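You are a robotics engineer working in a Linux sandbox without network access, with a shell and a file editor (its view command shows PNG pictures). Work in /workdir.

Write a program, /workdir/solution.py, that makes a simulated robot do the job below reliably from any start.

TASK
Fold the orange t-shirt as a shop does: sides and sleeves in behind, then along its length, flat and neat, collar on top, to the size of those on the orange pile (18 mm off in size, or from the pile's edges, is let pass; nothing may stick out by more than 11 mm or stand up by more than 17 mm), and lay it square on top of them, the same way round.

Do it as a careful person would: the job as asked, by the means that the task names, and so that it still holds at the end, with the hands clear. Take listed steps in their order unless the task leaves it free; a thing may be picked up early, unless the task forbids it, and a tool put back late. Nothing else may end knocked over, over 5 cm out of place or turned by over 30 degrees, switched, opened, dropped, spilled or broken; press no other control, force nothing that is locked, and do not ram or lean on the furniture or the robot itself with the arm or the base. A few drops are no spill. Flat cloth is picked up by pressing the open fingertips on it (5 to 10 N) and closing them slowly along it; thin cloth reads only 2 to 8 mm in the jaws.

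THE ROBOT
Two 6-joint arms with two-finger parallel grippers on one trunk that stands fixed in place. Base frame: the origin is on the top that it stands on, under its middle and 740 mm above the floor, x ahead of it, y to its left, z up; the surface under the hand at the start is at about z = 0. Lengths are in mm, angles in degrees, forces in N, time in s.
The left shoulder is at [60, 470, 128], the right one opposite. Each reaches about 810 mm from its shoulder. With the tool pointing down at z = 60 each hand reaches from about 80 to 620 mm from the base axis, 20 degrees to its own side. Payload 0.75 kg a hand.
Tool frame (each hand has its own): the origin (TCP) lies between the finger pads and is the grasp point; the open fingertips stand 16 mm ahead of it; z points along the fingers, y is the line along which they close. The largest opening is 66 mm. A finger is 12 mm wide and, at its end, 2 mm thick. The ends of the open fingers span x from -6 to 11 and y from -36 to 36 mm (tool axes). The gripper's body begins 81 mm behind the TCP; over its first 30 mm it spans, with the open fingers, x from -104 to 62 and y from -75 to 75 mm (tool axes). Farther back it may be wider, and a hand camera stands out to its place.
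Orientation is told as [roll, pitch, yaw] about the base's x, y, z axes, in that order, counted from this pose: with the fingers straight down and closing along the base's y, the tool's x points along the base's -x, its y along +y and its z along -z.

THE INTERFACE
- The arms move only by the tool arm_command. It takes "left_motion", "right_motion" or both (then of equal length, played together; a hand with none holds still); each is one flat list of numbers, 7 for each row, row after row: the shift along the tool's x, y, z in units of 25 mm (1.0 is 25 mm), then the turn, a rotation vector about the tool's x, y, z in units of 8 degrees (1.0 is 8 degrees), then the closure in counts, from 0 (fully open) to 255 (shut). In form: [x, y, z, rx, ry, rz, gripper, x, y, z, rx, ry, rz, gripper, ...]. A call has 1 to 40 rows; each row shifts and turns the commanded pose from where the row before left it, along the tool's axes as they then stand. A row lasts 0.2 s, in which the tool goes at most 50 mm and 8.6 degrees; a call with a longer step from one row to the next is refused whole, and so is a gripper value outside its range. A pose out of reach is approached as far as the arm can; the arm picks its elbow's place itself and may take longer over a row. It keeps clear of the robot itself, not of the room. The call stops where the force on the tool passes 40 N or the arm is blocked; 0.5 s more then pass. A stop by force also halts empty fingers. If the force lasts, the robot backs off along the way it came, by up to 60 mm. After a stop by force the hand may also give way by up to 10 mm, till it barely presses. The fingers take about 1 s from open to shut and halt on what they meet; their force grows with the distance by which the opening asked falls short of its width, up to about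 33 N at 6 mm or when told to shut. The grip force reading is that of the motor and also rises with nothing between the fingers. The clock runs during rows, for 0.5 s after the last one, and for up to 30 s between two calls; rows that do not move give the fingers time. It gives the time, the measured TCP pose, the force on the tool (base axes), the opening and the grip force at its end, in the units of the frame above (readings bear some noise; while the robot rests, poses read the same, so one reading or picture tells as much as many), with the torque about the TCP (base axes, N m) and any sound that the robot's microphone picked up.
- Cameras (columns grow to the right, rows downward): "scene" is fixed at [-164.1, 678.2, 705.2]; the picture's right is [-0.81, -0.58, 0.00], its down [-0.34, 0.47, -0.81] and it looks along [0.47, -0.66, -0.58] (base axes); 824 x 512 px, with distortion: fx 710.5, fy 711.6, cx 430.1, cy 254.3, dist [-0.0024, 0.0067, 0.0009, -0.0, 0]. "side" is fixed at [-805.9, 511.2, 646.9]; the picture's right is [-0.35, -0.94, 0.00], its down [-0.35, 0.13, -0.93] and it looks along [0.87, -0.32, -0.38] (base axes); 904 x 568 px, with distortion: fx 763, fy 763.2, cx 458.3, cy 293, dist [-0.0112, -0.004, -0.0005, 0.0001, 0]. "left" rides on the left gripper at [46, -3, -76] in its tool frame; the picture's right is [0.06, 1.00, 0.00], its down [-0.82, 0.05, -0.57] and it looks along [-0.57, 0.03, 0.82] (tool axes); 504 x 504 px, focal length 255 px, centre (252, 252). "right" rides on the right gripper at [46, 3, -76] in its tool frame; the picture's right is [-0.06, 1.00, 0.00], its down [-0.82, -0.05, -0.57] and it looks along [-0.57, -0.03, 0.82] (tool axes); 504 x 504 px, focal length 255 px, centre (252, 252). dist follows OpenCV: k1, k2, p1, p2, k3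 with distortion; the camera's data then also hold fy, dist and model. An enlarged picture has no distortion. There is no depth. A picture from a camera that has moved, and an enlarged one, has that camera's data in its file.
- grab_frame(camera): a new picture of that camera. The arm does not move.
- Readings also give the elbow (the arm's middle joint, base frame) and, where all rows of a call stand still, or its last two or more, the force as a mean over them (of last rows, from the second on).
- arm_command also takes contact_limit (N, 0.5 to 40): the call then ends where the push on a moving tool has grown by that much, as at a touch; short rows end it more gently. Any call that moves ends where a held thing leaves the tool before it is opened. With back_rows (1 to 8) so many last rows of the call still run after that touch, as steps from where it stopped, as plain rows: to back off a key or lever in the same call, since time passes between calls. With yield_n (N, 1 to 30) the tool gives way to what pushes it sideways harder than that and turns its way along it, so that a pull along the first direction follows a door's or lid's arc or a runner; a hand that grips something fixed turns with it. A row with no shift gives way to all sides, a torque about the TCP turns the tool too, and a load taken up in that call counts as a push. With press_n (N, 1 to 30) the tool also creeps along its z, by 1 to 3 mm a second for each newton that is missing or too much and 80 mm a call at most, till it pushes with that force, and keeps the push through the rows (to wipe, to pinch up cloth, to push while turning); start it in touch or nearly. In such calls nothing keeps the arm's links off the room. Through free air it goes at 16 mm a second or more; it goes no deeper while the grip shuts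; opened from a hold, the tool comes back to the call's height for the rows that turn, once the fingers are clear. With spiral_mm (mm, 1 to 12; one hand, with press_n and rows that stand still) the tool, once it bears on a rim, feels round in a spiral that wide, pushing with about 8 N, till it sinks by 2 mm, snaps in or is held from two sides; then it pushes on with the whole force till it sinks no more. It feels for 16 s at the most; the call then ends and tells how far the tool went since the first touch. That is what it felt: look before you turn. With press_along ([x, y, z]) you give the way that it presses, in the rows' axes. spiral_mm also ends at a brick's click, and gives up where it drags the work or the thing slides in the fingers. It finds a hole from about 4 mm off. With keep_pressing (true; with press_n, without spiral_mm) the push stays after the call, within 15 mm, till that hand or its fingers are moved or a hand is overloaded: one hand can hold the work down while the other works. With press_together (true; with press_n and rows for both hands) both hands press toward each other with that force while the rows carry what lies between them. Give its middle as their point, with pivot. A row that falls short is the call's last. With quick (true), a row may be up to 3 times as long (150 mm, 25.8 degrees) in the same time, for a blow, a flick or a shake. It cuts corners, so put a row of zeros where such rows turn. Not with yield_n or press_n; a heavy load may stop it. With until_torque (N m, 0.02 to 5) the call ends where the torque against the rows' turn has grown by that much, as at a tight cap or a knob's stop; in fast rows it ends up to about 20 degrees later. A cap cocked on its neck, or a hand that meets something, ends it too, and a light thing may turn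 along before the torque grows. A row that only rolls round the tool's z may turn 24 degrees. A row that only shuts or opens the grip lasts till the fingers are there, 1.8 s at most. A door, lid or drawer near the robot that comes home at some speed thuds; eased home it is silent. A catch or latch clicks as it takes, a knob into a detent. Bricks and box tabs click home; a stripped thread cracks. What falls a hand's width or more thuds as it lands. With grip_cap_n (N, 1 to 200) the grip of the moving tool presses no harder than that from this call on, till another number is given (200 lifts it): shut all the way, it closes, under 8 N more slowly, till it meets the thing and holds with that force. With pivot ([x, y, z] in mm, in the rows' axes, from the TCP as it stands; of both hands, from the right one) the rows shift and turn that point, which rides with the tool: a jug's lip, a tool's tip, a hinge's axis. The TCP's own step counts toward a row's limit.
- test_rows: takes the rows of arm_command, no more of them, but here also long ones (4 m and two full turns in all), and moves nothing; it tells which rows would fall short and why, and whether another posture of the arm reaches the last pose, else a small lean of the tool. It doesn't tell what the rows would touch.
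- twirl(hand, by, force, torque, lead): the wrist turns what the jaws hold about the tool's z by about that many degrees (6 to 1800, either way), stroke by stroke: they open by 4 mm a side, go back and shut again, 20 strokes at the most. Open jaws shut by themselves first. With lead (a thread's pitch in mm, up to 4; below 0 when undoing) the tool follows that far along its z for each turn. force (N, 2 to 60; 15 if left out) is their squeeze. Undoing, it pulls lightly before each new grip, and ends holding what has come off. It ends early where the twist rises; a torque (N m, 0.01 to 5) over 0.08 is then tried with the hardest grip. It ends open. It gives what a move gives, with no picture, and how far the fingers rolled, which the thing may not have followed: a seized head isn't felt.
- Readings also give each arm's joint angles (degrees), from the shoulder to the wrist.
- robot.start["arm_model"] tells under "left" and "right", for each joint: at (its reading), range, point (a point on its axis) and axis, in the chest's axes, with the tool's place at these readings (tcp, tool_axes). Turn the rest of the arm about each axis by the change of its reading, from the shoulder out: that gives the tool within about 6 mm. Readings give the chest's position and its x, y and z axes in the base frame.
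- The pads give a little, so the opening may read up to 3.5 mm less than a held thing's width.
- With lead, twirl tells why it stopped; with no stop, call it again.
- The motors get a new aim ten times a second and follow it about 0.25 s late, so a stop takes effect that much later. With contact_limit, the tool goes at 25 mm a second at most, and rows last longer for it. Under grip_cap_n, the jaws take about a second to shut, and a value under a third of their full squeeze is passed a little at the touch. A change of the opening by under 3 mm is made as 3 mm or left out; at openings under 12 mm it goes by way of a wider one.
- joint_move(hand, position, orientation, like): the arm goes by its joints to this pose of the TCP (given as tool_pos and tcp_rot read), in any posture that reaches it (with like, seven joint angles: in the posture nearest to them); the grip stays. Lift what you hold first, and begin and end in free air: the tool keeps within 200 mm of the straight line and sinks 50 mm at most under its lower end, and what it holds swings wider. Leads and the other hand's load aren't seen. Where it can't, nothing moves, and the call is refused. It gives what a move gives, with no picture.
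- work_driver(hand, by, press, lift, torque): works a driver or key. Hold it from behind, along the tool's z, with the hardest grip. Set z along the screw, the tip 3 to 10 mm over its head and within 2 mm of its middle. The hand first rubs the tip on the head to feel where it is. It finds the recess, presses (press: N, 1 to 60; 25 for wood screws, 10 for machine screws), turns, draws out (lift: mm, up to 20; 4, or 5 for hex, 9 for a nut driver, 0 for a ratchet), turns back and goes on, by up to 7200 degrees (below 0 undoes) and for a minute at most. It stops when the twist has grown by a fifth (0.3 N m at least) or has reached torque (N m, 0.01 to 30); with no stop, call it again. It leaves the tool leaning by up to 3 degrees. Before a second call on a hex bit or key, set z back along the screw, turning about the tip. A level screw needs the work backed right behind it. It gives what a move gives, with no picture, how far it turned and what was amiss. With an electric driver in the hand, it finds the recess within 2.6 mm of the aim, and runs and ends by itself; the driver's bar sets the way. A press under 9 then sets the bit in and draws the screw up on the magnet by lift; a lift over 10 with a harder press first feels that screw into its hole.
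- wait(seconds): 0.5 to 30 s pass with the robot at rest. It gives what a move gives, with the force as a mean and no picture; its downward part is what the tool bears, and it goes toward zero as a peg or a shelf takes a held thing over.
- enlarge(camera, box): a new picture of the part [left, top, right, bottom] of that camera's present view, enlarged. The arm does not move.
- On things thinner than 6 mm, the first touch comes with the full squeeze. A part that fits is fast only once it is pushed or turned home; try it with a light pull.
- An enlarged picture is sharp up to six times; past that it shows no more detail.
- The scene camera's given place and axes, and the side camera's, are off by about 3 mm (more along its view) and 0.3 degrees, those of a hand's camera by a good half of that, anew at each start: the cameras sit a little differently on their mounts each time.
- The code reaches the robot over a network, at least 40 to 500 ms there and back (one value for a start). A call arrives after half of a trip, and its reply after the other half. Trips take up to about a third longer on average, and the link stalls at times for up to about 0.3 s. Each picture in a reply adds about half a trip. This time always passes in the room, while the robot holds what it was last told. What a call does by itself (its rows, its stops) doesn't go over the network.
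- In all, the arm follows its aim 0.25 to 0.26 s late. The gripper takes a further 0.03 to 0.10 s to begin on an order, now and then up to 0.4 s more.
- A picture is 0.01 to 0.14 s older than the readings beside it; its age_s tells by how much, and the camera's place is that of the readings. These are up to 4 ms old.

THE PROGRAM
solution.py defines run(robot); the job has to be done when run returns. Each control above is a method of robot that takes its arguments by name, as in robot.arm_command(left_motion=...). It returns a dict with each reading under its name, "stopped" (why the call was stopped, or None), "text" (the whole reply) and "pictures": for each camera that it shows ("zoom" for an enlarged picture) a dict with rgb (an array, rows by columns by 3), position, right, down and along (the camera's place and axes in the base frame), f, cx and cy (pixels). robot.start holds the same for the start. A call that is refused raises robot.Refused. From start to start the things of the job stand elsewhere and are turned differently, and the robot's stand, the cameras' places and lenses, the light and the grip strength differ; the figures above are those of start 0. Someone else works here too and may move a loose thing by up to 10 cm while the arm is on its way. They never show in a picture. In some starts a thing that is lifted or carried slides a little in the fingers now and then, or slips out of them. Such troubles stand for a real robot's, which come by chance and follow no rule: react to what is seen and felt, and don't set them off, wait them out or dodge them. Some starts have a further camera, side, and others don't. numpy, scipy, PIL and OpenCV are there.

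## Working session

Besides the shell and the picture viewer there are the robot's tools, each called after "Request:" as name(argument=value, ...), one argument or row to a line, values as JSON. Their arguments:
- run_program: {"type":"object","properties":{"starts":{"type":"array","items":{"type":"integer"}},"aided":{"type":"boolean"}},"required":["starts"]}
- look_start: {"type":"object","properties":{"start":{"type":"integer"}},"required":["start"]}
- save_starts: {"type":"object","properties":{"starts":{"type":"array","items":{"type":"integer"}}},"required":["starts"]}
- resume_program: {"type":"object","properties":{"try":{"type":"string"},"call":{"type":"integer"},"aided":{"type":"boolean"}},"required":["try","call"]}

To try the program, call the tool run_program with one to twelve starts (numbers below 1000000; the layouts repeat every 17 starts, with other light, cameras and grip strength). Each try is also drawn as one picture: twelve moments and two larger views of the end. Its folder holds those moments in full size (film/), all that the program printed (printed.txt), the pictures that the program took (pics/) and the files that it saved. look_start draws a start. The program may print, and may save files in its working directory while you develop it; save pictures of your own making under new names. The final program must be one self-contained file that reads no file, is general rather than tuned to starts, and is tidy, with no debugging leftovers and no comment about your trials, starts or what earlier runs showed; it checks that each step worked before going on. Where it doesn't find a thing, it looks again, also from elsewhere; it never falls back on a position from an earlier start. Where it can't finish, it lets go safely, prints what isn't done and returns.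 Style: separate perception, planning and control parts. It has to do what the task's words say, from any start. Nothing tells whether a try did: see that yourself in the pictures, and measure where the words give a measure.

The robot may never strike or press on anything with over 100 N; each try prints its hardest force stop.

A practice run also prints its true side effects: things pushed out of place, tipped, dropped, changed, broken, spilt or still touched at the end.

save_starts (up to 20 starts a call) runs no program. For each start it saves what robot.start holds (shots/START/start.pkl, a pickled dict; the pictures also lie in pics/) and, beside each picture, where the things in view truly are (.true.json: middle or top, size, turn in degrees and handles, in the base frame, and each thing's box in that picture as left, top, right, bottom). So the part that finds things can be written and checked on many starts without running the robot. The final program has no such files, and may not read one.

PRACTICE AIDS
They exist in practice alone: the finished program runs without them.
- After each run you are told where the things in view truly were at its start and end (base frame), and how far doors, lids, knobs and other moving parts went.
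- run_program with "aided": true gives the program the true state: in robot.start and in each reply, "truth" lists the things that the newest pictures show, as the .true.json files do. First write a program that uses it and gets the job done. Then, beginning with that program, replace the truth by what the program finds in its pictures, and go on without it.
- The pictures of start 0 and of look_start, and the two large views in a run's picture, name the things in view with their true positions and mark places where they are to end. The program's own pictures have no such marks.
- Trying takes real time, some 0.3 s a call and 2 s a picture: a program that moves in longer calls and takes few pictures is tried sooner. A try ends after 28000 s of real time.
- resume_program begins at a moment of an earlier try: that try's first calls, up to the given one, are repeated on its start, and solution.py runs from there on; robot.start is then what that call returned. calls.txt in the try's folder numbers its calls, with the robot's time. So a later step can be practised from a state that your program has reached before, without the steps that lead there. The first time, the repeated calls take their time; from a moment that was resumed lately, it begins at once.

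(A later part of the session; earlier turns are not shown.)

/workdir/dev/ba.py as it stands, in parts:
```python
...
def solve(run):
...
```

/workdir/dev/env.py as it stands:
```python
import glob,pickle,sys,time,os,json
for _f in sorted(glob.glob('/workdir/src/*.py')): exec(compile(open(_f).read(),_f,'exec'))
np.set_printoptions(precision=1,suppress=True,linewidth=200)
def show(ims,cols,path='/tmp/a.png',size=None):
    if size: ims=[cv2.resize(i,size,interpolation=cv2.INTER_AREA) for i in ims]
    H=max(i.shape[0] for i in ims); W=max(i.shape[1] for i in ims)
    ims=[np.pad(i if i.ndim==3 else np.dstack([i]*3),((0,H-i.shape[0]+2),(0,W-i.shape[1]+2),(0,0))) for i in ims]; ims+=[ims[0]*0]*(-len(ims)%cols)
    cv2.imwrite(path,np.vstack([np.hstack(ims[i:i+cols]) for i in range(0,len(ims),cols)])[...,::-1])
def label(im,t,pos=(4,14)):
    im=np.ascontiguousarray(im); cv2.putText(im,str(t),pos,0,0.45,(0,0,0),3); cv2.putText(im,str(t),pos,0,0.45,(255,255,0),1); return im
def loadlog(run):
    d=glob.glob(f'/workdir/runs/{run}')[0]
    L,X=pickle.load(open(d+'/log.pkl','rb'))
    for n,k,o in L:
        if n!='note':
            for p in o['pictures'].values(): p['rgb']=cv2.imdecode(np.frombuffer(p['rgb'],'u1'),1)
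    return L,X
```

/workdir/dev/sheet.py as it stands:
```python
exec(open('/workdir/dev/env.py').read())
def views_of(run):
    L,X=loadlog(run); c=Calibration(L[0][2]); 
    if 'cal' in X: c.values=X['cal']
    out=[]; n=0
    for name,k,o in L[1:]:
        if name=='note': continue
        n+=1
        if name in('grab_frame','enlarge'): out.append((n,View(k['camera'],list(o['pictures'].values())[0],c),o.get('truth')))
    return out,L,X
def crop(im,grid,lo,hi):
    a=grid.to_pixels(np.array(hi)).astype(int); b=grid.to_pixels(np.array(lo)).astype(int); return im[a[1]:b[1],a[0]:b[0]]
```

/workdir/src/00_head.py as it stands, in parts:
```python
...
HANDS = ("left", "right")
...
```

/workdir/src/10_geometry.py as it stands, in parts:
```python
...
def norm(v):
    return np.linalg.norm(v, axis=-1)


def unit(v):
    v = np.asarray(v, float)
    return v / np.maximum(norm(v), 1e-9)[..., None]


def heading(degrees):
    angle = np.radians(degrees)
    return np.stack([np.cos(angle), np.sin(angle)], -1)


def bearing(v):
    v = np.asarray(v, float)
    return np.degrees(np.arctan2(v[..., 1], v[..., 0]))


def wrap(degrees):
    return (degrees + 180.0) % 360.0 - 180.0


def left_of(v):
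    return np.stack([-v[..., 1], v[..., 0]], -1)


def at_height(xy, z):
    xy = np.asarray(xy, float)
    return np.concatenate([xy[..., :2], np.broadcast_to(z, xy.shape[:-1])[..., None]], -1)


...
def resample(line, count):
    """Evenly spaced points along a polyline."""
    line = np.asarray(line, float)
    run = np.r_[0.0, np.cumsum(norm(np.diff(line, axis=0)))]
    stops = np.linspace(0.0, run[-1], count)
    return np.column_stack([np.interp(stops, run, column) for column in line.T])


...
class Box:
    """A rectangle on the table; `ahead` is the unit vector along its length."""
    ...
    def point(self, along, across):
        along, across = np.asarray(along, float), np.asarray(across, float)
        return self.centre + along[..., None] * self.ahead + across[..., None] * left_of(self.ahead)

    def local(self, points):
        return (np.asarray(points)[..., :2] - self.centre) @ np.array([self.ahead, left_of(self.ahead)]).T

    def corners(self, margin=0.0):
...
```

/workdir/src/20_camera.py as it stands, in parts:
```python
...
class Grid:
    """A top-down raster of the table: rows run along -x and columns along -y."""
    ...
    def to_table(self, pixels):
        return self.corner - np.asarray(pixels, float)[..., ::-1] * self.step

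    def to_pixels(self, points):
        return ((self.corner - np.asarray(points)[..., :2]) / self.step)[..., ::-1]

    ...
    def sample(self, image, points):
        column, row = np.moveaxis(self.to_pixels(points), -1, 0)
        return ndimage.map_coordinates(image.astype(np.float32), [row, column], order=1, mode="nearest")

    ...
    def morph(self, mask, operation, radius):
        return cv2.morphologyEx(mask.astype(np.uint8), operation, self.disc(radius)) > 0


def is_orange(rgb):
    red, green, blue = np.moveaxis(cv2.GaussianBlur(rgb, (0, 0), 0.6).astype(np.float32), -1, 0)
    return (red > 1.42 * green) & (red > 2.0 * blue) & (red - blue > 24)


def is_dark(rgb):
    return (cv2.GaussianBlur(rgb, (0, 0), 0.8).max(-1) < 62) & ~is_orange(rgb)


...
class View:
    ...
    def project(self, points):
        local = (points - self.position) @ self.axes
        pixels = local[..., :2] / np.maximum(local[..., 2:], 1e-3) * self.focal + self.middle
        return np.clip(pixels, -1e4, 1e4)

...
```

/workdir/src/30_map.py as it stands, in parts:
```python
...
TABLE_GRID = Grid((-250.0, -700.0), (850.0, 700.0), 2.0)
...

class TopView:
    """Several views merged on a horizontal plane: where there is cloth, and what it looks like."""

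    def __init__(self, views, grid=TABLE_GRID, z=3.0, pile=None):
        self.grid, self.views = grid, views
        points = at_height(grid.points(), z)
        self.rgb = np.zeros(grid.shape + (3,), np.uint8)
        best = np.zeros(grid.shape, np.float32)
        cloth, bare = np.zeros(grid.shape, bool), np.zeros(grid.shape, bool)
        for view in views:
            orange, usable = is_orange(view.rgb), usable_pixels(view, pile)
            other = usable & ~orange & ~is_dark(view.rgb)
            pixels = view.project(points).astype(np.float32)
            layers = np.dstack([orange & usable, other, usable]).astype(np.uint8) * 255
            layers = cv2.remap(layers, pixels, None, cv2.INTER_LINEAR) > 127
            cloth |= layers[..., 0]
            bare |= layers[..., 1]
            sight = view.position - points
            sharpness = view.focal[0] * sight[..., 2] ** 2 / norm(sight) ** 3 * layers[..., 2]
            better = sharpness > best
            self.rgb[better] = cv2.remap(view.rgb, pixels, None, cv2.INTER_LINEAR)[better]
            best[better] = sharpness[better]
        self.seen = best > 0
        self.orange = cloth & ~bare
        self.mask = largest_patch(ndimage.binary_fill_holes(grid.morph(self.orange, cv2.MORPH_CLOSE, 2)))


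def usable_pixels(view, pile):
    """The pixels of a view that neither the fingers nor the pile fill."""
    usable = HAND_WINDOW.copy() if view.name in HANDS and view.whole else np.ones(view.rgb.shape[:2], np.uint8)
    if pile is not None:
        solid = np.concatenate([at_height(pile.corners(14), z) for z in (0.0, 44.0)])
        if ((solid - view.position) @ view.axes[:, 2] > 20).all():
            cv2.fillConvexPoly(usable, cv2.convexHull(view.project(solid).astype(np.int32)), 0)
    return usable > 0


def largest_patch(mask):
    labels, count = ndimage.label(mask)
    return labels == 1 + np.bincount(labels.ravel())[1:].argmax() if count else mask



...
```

View /tmp/a.png

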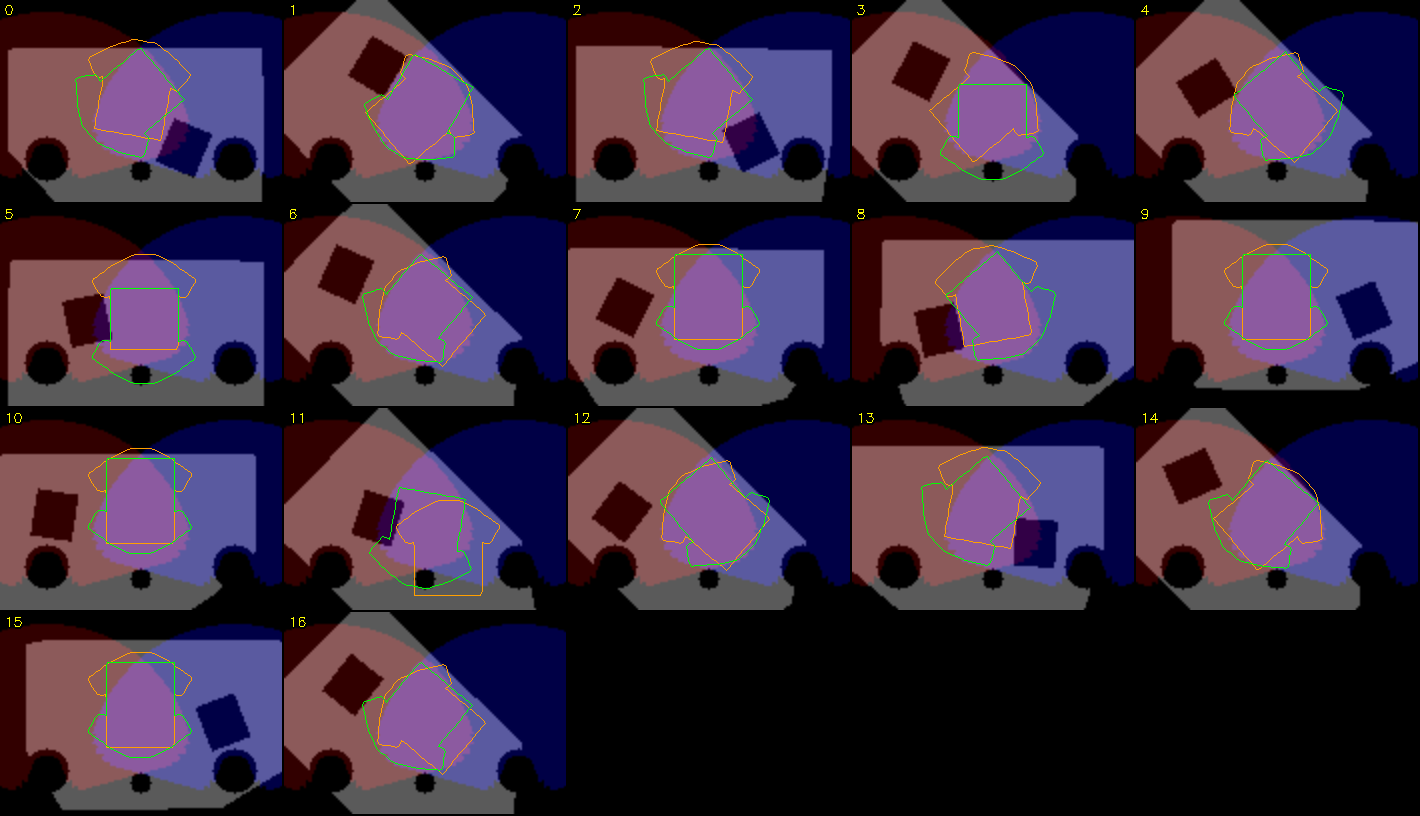

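```bash
cd /workdir; python3 - <<'E'
p='src/30_map.py'; s=open(p).read()
a=s.index('class TopView'); b=s.index('def usable_pixels')
s=s[:a]+'''class TopView:
    """Several views merged on a horizontal plane: where there is cloth, and what it looks like."""

    def __init__(self, views, grid=TABLE_GRID, z=3.0, pile=None):
        self.grid, self.views = grid, views
        points = at_height(grid.points(), z)
        self.rgb = np.zeros(grid.shape + (3,), np.uint8)
        self.detail, cloth, bare = np.zeros((3,) + grid.shape, np.float32)
        self.seen = np.zeros(grid.shape, bool)
        for view in views:
            orange, usable = is_orange(view.rgb), usable_pixels(view, pile)
            pixels = view.project(points).astype(np.float32)
            layers = np.dstack([orange & usable, ~orange & ~is_dark(view.rgb) & usable, usable]).astype(np.float32)
            is_cloth, is_bare, is_seen = np.moveaxis(cv2.remap(layers, pixels, None, cv2.INTER_LINEAR), -1, 0)
            sight = view.position - points
            detail = view.focal[0] * sight[..., 2] ** 2 / norm(sight) ** 3 * (is_seen > 0.5)
            detail *= np.where(is_cloth + is_bare > 0.5, 1.0, 0.3)
            cloth += is_cloth * detail ** 2
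            bare += is_bare * detail ** 2
            better = detail > self.detail
            self.rgb[better] = cv2.remap(view.rgb, pixels, None, cv2.INTER_LINEAR)[better]
            self.detail[better] = detail[better]
        self.seen = self.detail > 0
        self.orange = cloth > 1.5 * bare
        self.cloth = ndimage.binary_fill_holes(grid.morph(self.orange, cv2.MORPH_CLOSE, 3))
        self.mask = largest_patch(self.cloth)


'''+s[b:]
open(p,'w').write(s)
E
cat > src/40_shirt.py <<'E'


# =============================================================================
# Perception: the shirt's shape
# =============================================================================

# One half of the flat shirt, as (along, across) from its middle; `along` runs towards the collar.
HEM_CORNER, ARMPIT, CUFF = np.array([-237.0, 170.0]), np.array([28.0, 170.0]), np.array([17.0, 206.0])
SLEEVE_TIP, SHOULDER_END, NECK_POINT = np.array([108.0, 264.0]), np.array([190.0, 149.0]), np.array([237.0, 56.0])
HALF_PATTERN = np.array([HEM_CORNER, ARMPIT, CUFF, SLEEVE_TIP, SHOULDER_END, NECK_POINT, (226.0, 32.0), (222.0, 10.0)])
DISC_ALONG = 112.0
SHIRT_LENGTH = NECK_POINT[0] - HEM_CORNER[0]


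def both_halves(half):
    """A closed, anticlockwise polygon from its left half, given from the hem up."""
    return np.vstack([half * [1, -1], half[::-1]])


def mirrored(point, side):
    return np.asarray(point) * [1, side]


class Outline:
    """Evenly spaced points round an anticlockwise polygon, with their outward normals."""
    STEP = 4.0

    def __init__(self, polygon):
        ring = np.vstack([polygon, polygon[:1]])
        self.points = resample(ring, max(int(norm(np.diff(ring, axis=0)).sum() / self.STEP), 12))[:-1]
        self.normals = -left_of(unit(np.roll(self.points, -2, 0) - np.roll(self.points, 2, 0)))

    @classmethod
    def of(cls, top, mask=None):
        """The outline of the cloth in a top view; `real` tells where its edge was seen."""
        mask = top.mask if mask is None else mask
        contour = max(cv2.findContours(mask.astype(np.uint8), cv2.RETR_EXTERNAL, cv2.CHAIN_APPROX_NONE)[0], key=len)
        polygon = ndimage.gaussian_filter1d(top.grid.to_table(contour[:, 0]), 1.0, axis=0, mode="wrap")
        outline = cls(polygon if cv2.contourArea(polygon.astype(np.float32), True) > 0 else polygon[::-1])
        outline.points += outline.normals * top.grid.step / 2
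        outline.real = top.grid.sample(top.seen, outline.points + 7 * outline.normals) > 0.5
        return outline

    def sharpness(self, reach=24.0):
        """By how many degrees the outline turns round each point, and the direction in which that corner points."""
        steps = int(reach / self.STEP)
        before = unit(self.points - np.roll(self.points, steps, 0))
        after = unit(np.roll(self.points, -steps, 0) - self.points)
        return wrap(bearing(after) - bearing(before)), -left_of(unit(before + after))


PATTERN_POLYGON = both_halves(HALF_PATTERN)
PATTERN = Outline(PATTERN_POLYGON)
_along, _across = PATTERN.points.T
PARTS = {"whole": np.ones(len(_along), bool), "collar": _along > SHOULDER_END[0], "hem": _along < HEM_CORNER[0] + 90}
for _side in (1, -1):
    PARTS["sleeve", _side] = (_side * _across > HEM_CORNER[1] + 8)
    PARTS["side", _side] = (np.abs(_side * _across - HEM_CORNER[1]) < 1) & (_along < ARMPIT[0])


class PatternMatcher:
    """Lays the pattern of the flat shirt, or a part of it, on an outline."""

    def __init__(self, top):
        self.top = top
        self.outline = Outline.of(top)
        self.points, self.normals = self.outline.points[self.outline.real], self.outline.normals[self.outline.real]
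        self.tree = cKDTree(np.hstack([self.points, 22.0 * self.normals]))

    def nearest(self, frame, part):
        """For the pattern's points: their places, the outline's like points, and how far off these are."""
        places, normals = frame.point(*PATTERN.points[part].T), PATTERN.normals[part] @ frame.axes()
        distance, index = self.tree.query(np.hstack([places, 22.0 * normals]))
        return places, index, distance

    def support(self, frame, part, tolerance=9.0):
        """The share of a part of the pattern that the outline follows."""
        return np.mean(self.nearest(frame, PARTS[part])[2] < tolerance)

    def refine(self, frame, part):
        for scale in (14, 10, 8, 6, 5, 5):
            places, index, distance = self.nearest(frame, PARTS[part])
            weight = 1 / (1 + (distance / scale) ** 2)
            normals, lever = self.normals[index], left_of(places - frame.centre) / 200.0
            slopes = np.column_stack([normals, np.sum(normals * lever, 1)]) * weight[:, None]
            misses = np.sum((self.points[index] - places) * normals, 1) * weight
            step = np.linalg.solve(slopes.T @ slopes + 0.05 * np.eye(3), slopes.T @ misses)
            frame = shirt_frame(frame.centre + step[:2], bearing(frame.ahead) + np.degrees(step[2] / 200.0))
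        return frame

    def guesses(self, part, count=10):
        """Places of the pattern that many pairs of like edges vote for."""
        model, facing = PATTERN.points[PARTS[part]][::2], bearing(PATTERN.normals[PARTS[part]][::2])
        middle = model.mean(0)
        grid = Grid(self.points.min(0) - 300, self.points.max(0) + 300, 8.0)
        peaks = []
        for angle in np.arange(0.0, 360.0, 4.0):
            axes = shirt_frame(np.zeros(2), angle).axes()
            seen, known = np.nonzero(np.abs(wrap(bearing(self.normals)[:, None] - facing - angle)) < 14)
            column, row = np.round(grid.to_pixels(self.points[seen] - (model[known] - middle) @ axes)).astype(int).T
            keep = (np.minimum(row, column) >= 0) & (row < grid.shape[0]) & (column < grid.shape[1])
            votes = np.bincount(row[keep] * grid.shape[1] + column[keep], minlength=np.prod(grid.shape))
            votes = cv2.GaussianBlur(votes.reshape(grid.shape).astype(np.float32), (0, 0), 0.9)
            best = np.unravel_index(votes.argmax(), grid.shape)
            peaks.append((votes[best], shirt_frame(grid.to_table(best[::-1]) - middle @ axes, angle)))
        chosen = []
        for _, frame in sorted(peaks, key=lambda peak: -peak[0]):
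            if all(frame.ahead @ other.ahead < 0.985 for other in chosen):
                chosen.append(frame)
        return chosen[:count]

    def fit(self, part):
        """The place of the shirt that suits a part of its pattern best, and the share of that part that is borne out."""
        frames = [self.refine(frame, part) for frame in self.guesses(part)]
        best = max(frames, key=lambda frame: self.support(frame, part) + 0.5 * self.support(frame, "whole"))
        return best, self.support(best, part)

    def edge_near(self, frame, point):
        """A point of the pattern on the table, shifted as the outline round it is."""
        around = norm(PATTERN.points - point) < 55
        places, index, distance = self.nearest(frame, around)
        weight = 1 / (1 + (distance / 12.0) ** 2)
        slopes = self.normals[index] * weight[:, None]
        misses = np.sum((self.points[index] - places) * self.normals[index], 1) * weight
        return frame.point(*point) + np.linalg.solve(slopes.T @ slopes + 0.3 * np.eye(2), slopes.T @ misses)

    def face_up(self, frame):
        """Whether the print shows where it would on a shirt that lies so with its front up."""
        top = self.top
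        printed = top.grid.morph(top.mask, cv2.MORPH_ERODE, 5) & ~top.orange
        offset = frame.local(top.grid.points()[printed]) - [DISC_ALONG, 0.0]
        on_disc = norm(offset) < DISC_RADIUS + 15
        on_text = (np.abs(offset + [TEXT_BELOW_DISC, 0.0]) < np.array(TEXT_SIZE) / 2 + 12).all(1)
        in_place = np.sum(on_disc | on_text)
        return in_place * top.grid.step ** 2 > 500 and in_place > 0.7 * len(offset)


def shirt_frame(centre, angle):
    return Box(centre, heading(angle), SHIRT_LENGTH, 2 * HEM_CORNER[1])
E
python3 - <<'E'
p='/workdir/src/10_geometry.py'; s=open(p).read()
s=s.replace('''    def local(self, points):
        return (np.asarray(points)[..., :2] - self.centre) @ np.array([self.ahead, left_of(self.ahead)]).T
''','''    def axes(self):
        return np.array([self.ahead, left_of(self.ahead)])

    def local(self, points):
        return (np.asarray(points)[..., :2] - self.centre) @ self.axes().T
''')
open(p,'w').write(s)
E
cat > /tmp/v.py <<'E'
exec(open('/workdir/dev/sheet.py').read())
ims=[]
for s in (0,13,15,7,10,9):
    V,L,X=views_of(f'005_start{s}')
    T0=L[0][2]['truth']; pile=Box(np.array(T0[1]['centre'][:2]),heading(T0[1]['yaw']+90),235,208)
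    vs=[v for n,v,t in V if v.name in HANDS][-4:]
    t0=time.time(); T=TopView(vs,pile=pile); M=PatternMatcher(T); im=T.rgb.copy(); txt=''
    for part,c in (('collar',(0,255,0)),('hem',(0,200,255)),('whole',(255,255,255))):
        f,sup=M.fit(part); txt+=f' {part} {sup:.2f}/{M.support(f,"whole"):.2f} up={M.face_up(f)}'
        for p in TABLE_GRID.to_pixels(f.point(*PATTERN.points[PARTS[part]].T)): cv2.circle(im,tuple(p.round().astype(int)),0,c,-1)
    print(s,txt,round(time.time()-t0,1))
    ims.append(label(crop(im,TABLE_GRID,(50,-380),(700,380)),s))
show(ims,3)
E
python3 /tmp/v.py
```

```text
0  collar 1.00/0.41 up=True hem 0.65/0.21 up=False whole 0.41/0.41 up=True 0.5
13  collar 1.00/0.39 up=True hem 0.65/0.21 up=False whole 0.42/0.42 up=True 0.5
15  collar 0.57/0.13 up=True hem 0.63/0.29 up=False whole 0.33/0.33 up=False 0.5
7  collar 0.52/0.16 up=False hem 0.64/0.19 up=False whole 0.22/0.22 up=False 0.5
10  collar 0.59/0.14 up=False hem 0.55/0.16 up=False whole 0.19/0.19 up=False 0.4
9  collar 0.48/0.09 up=False hem 0.34/0.11 up=False whole 0.12/0.12 up=False 0.4
```

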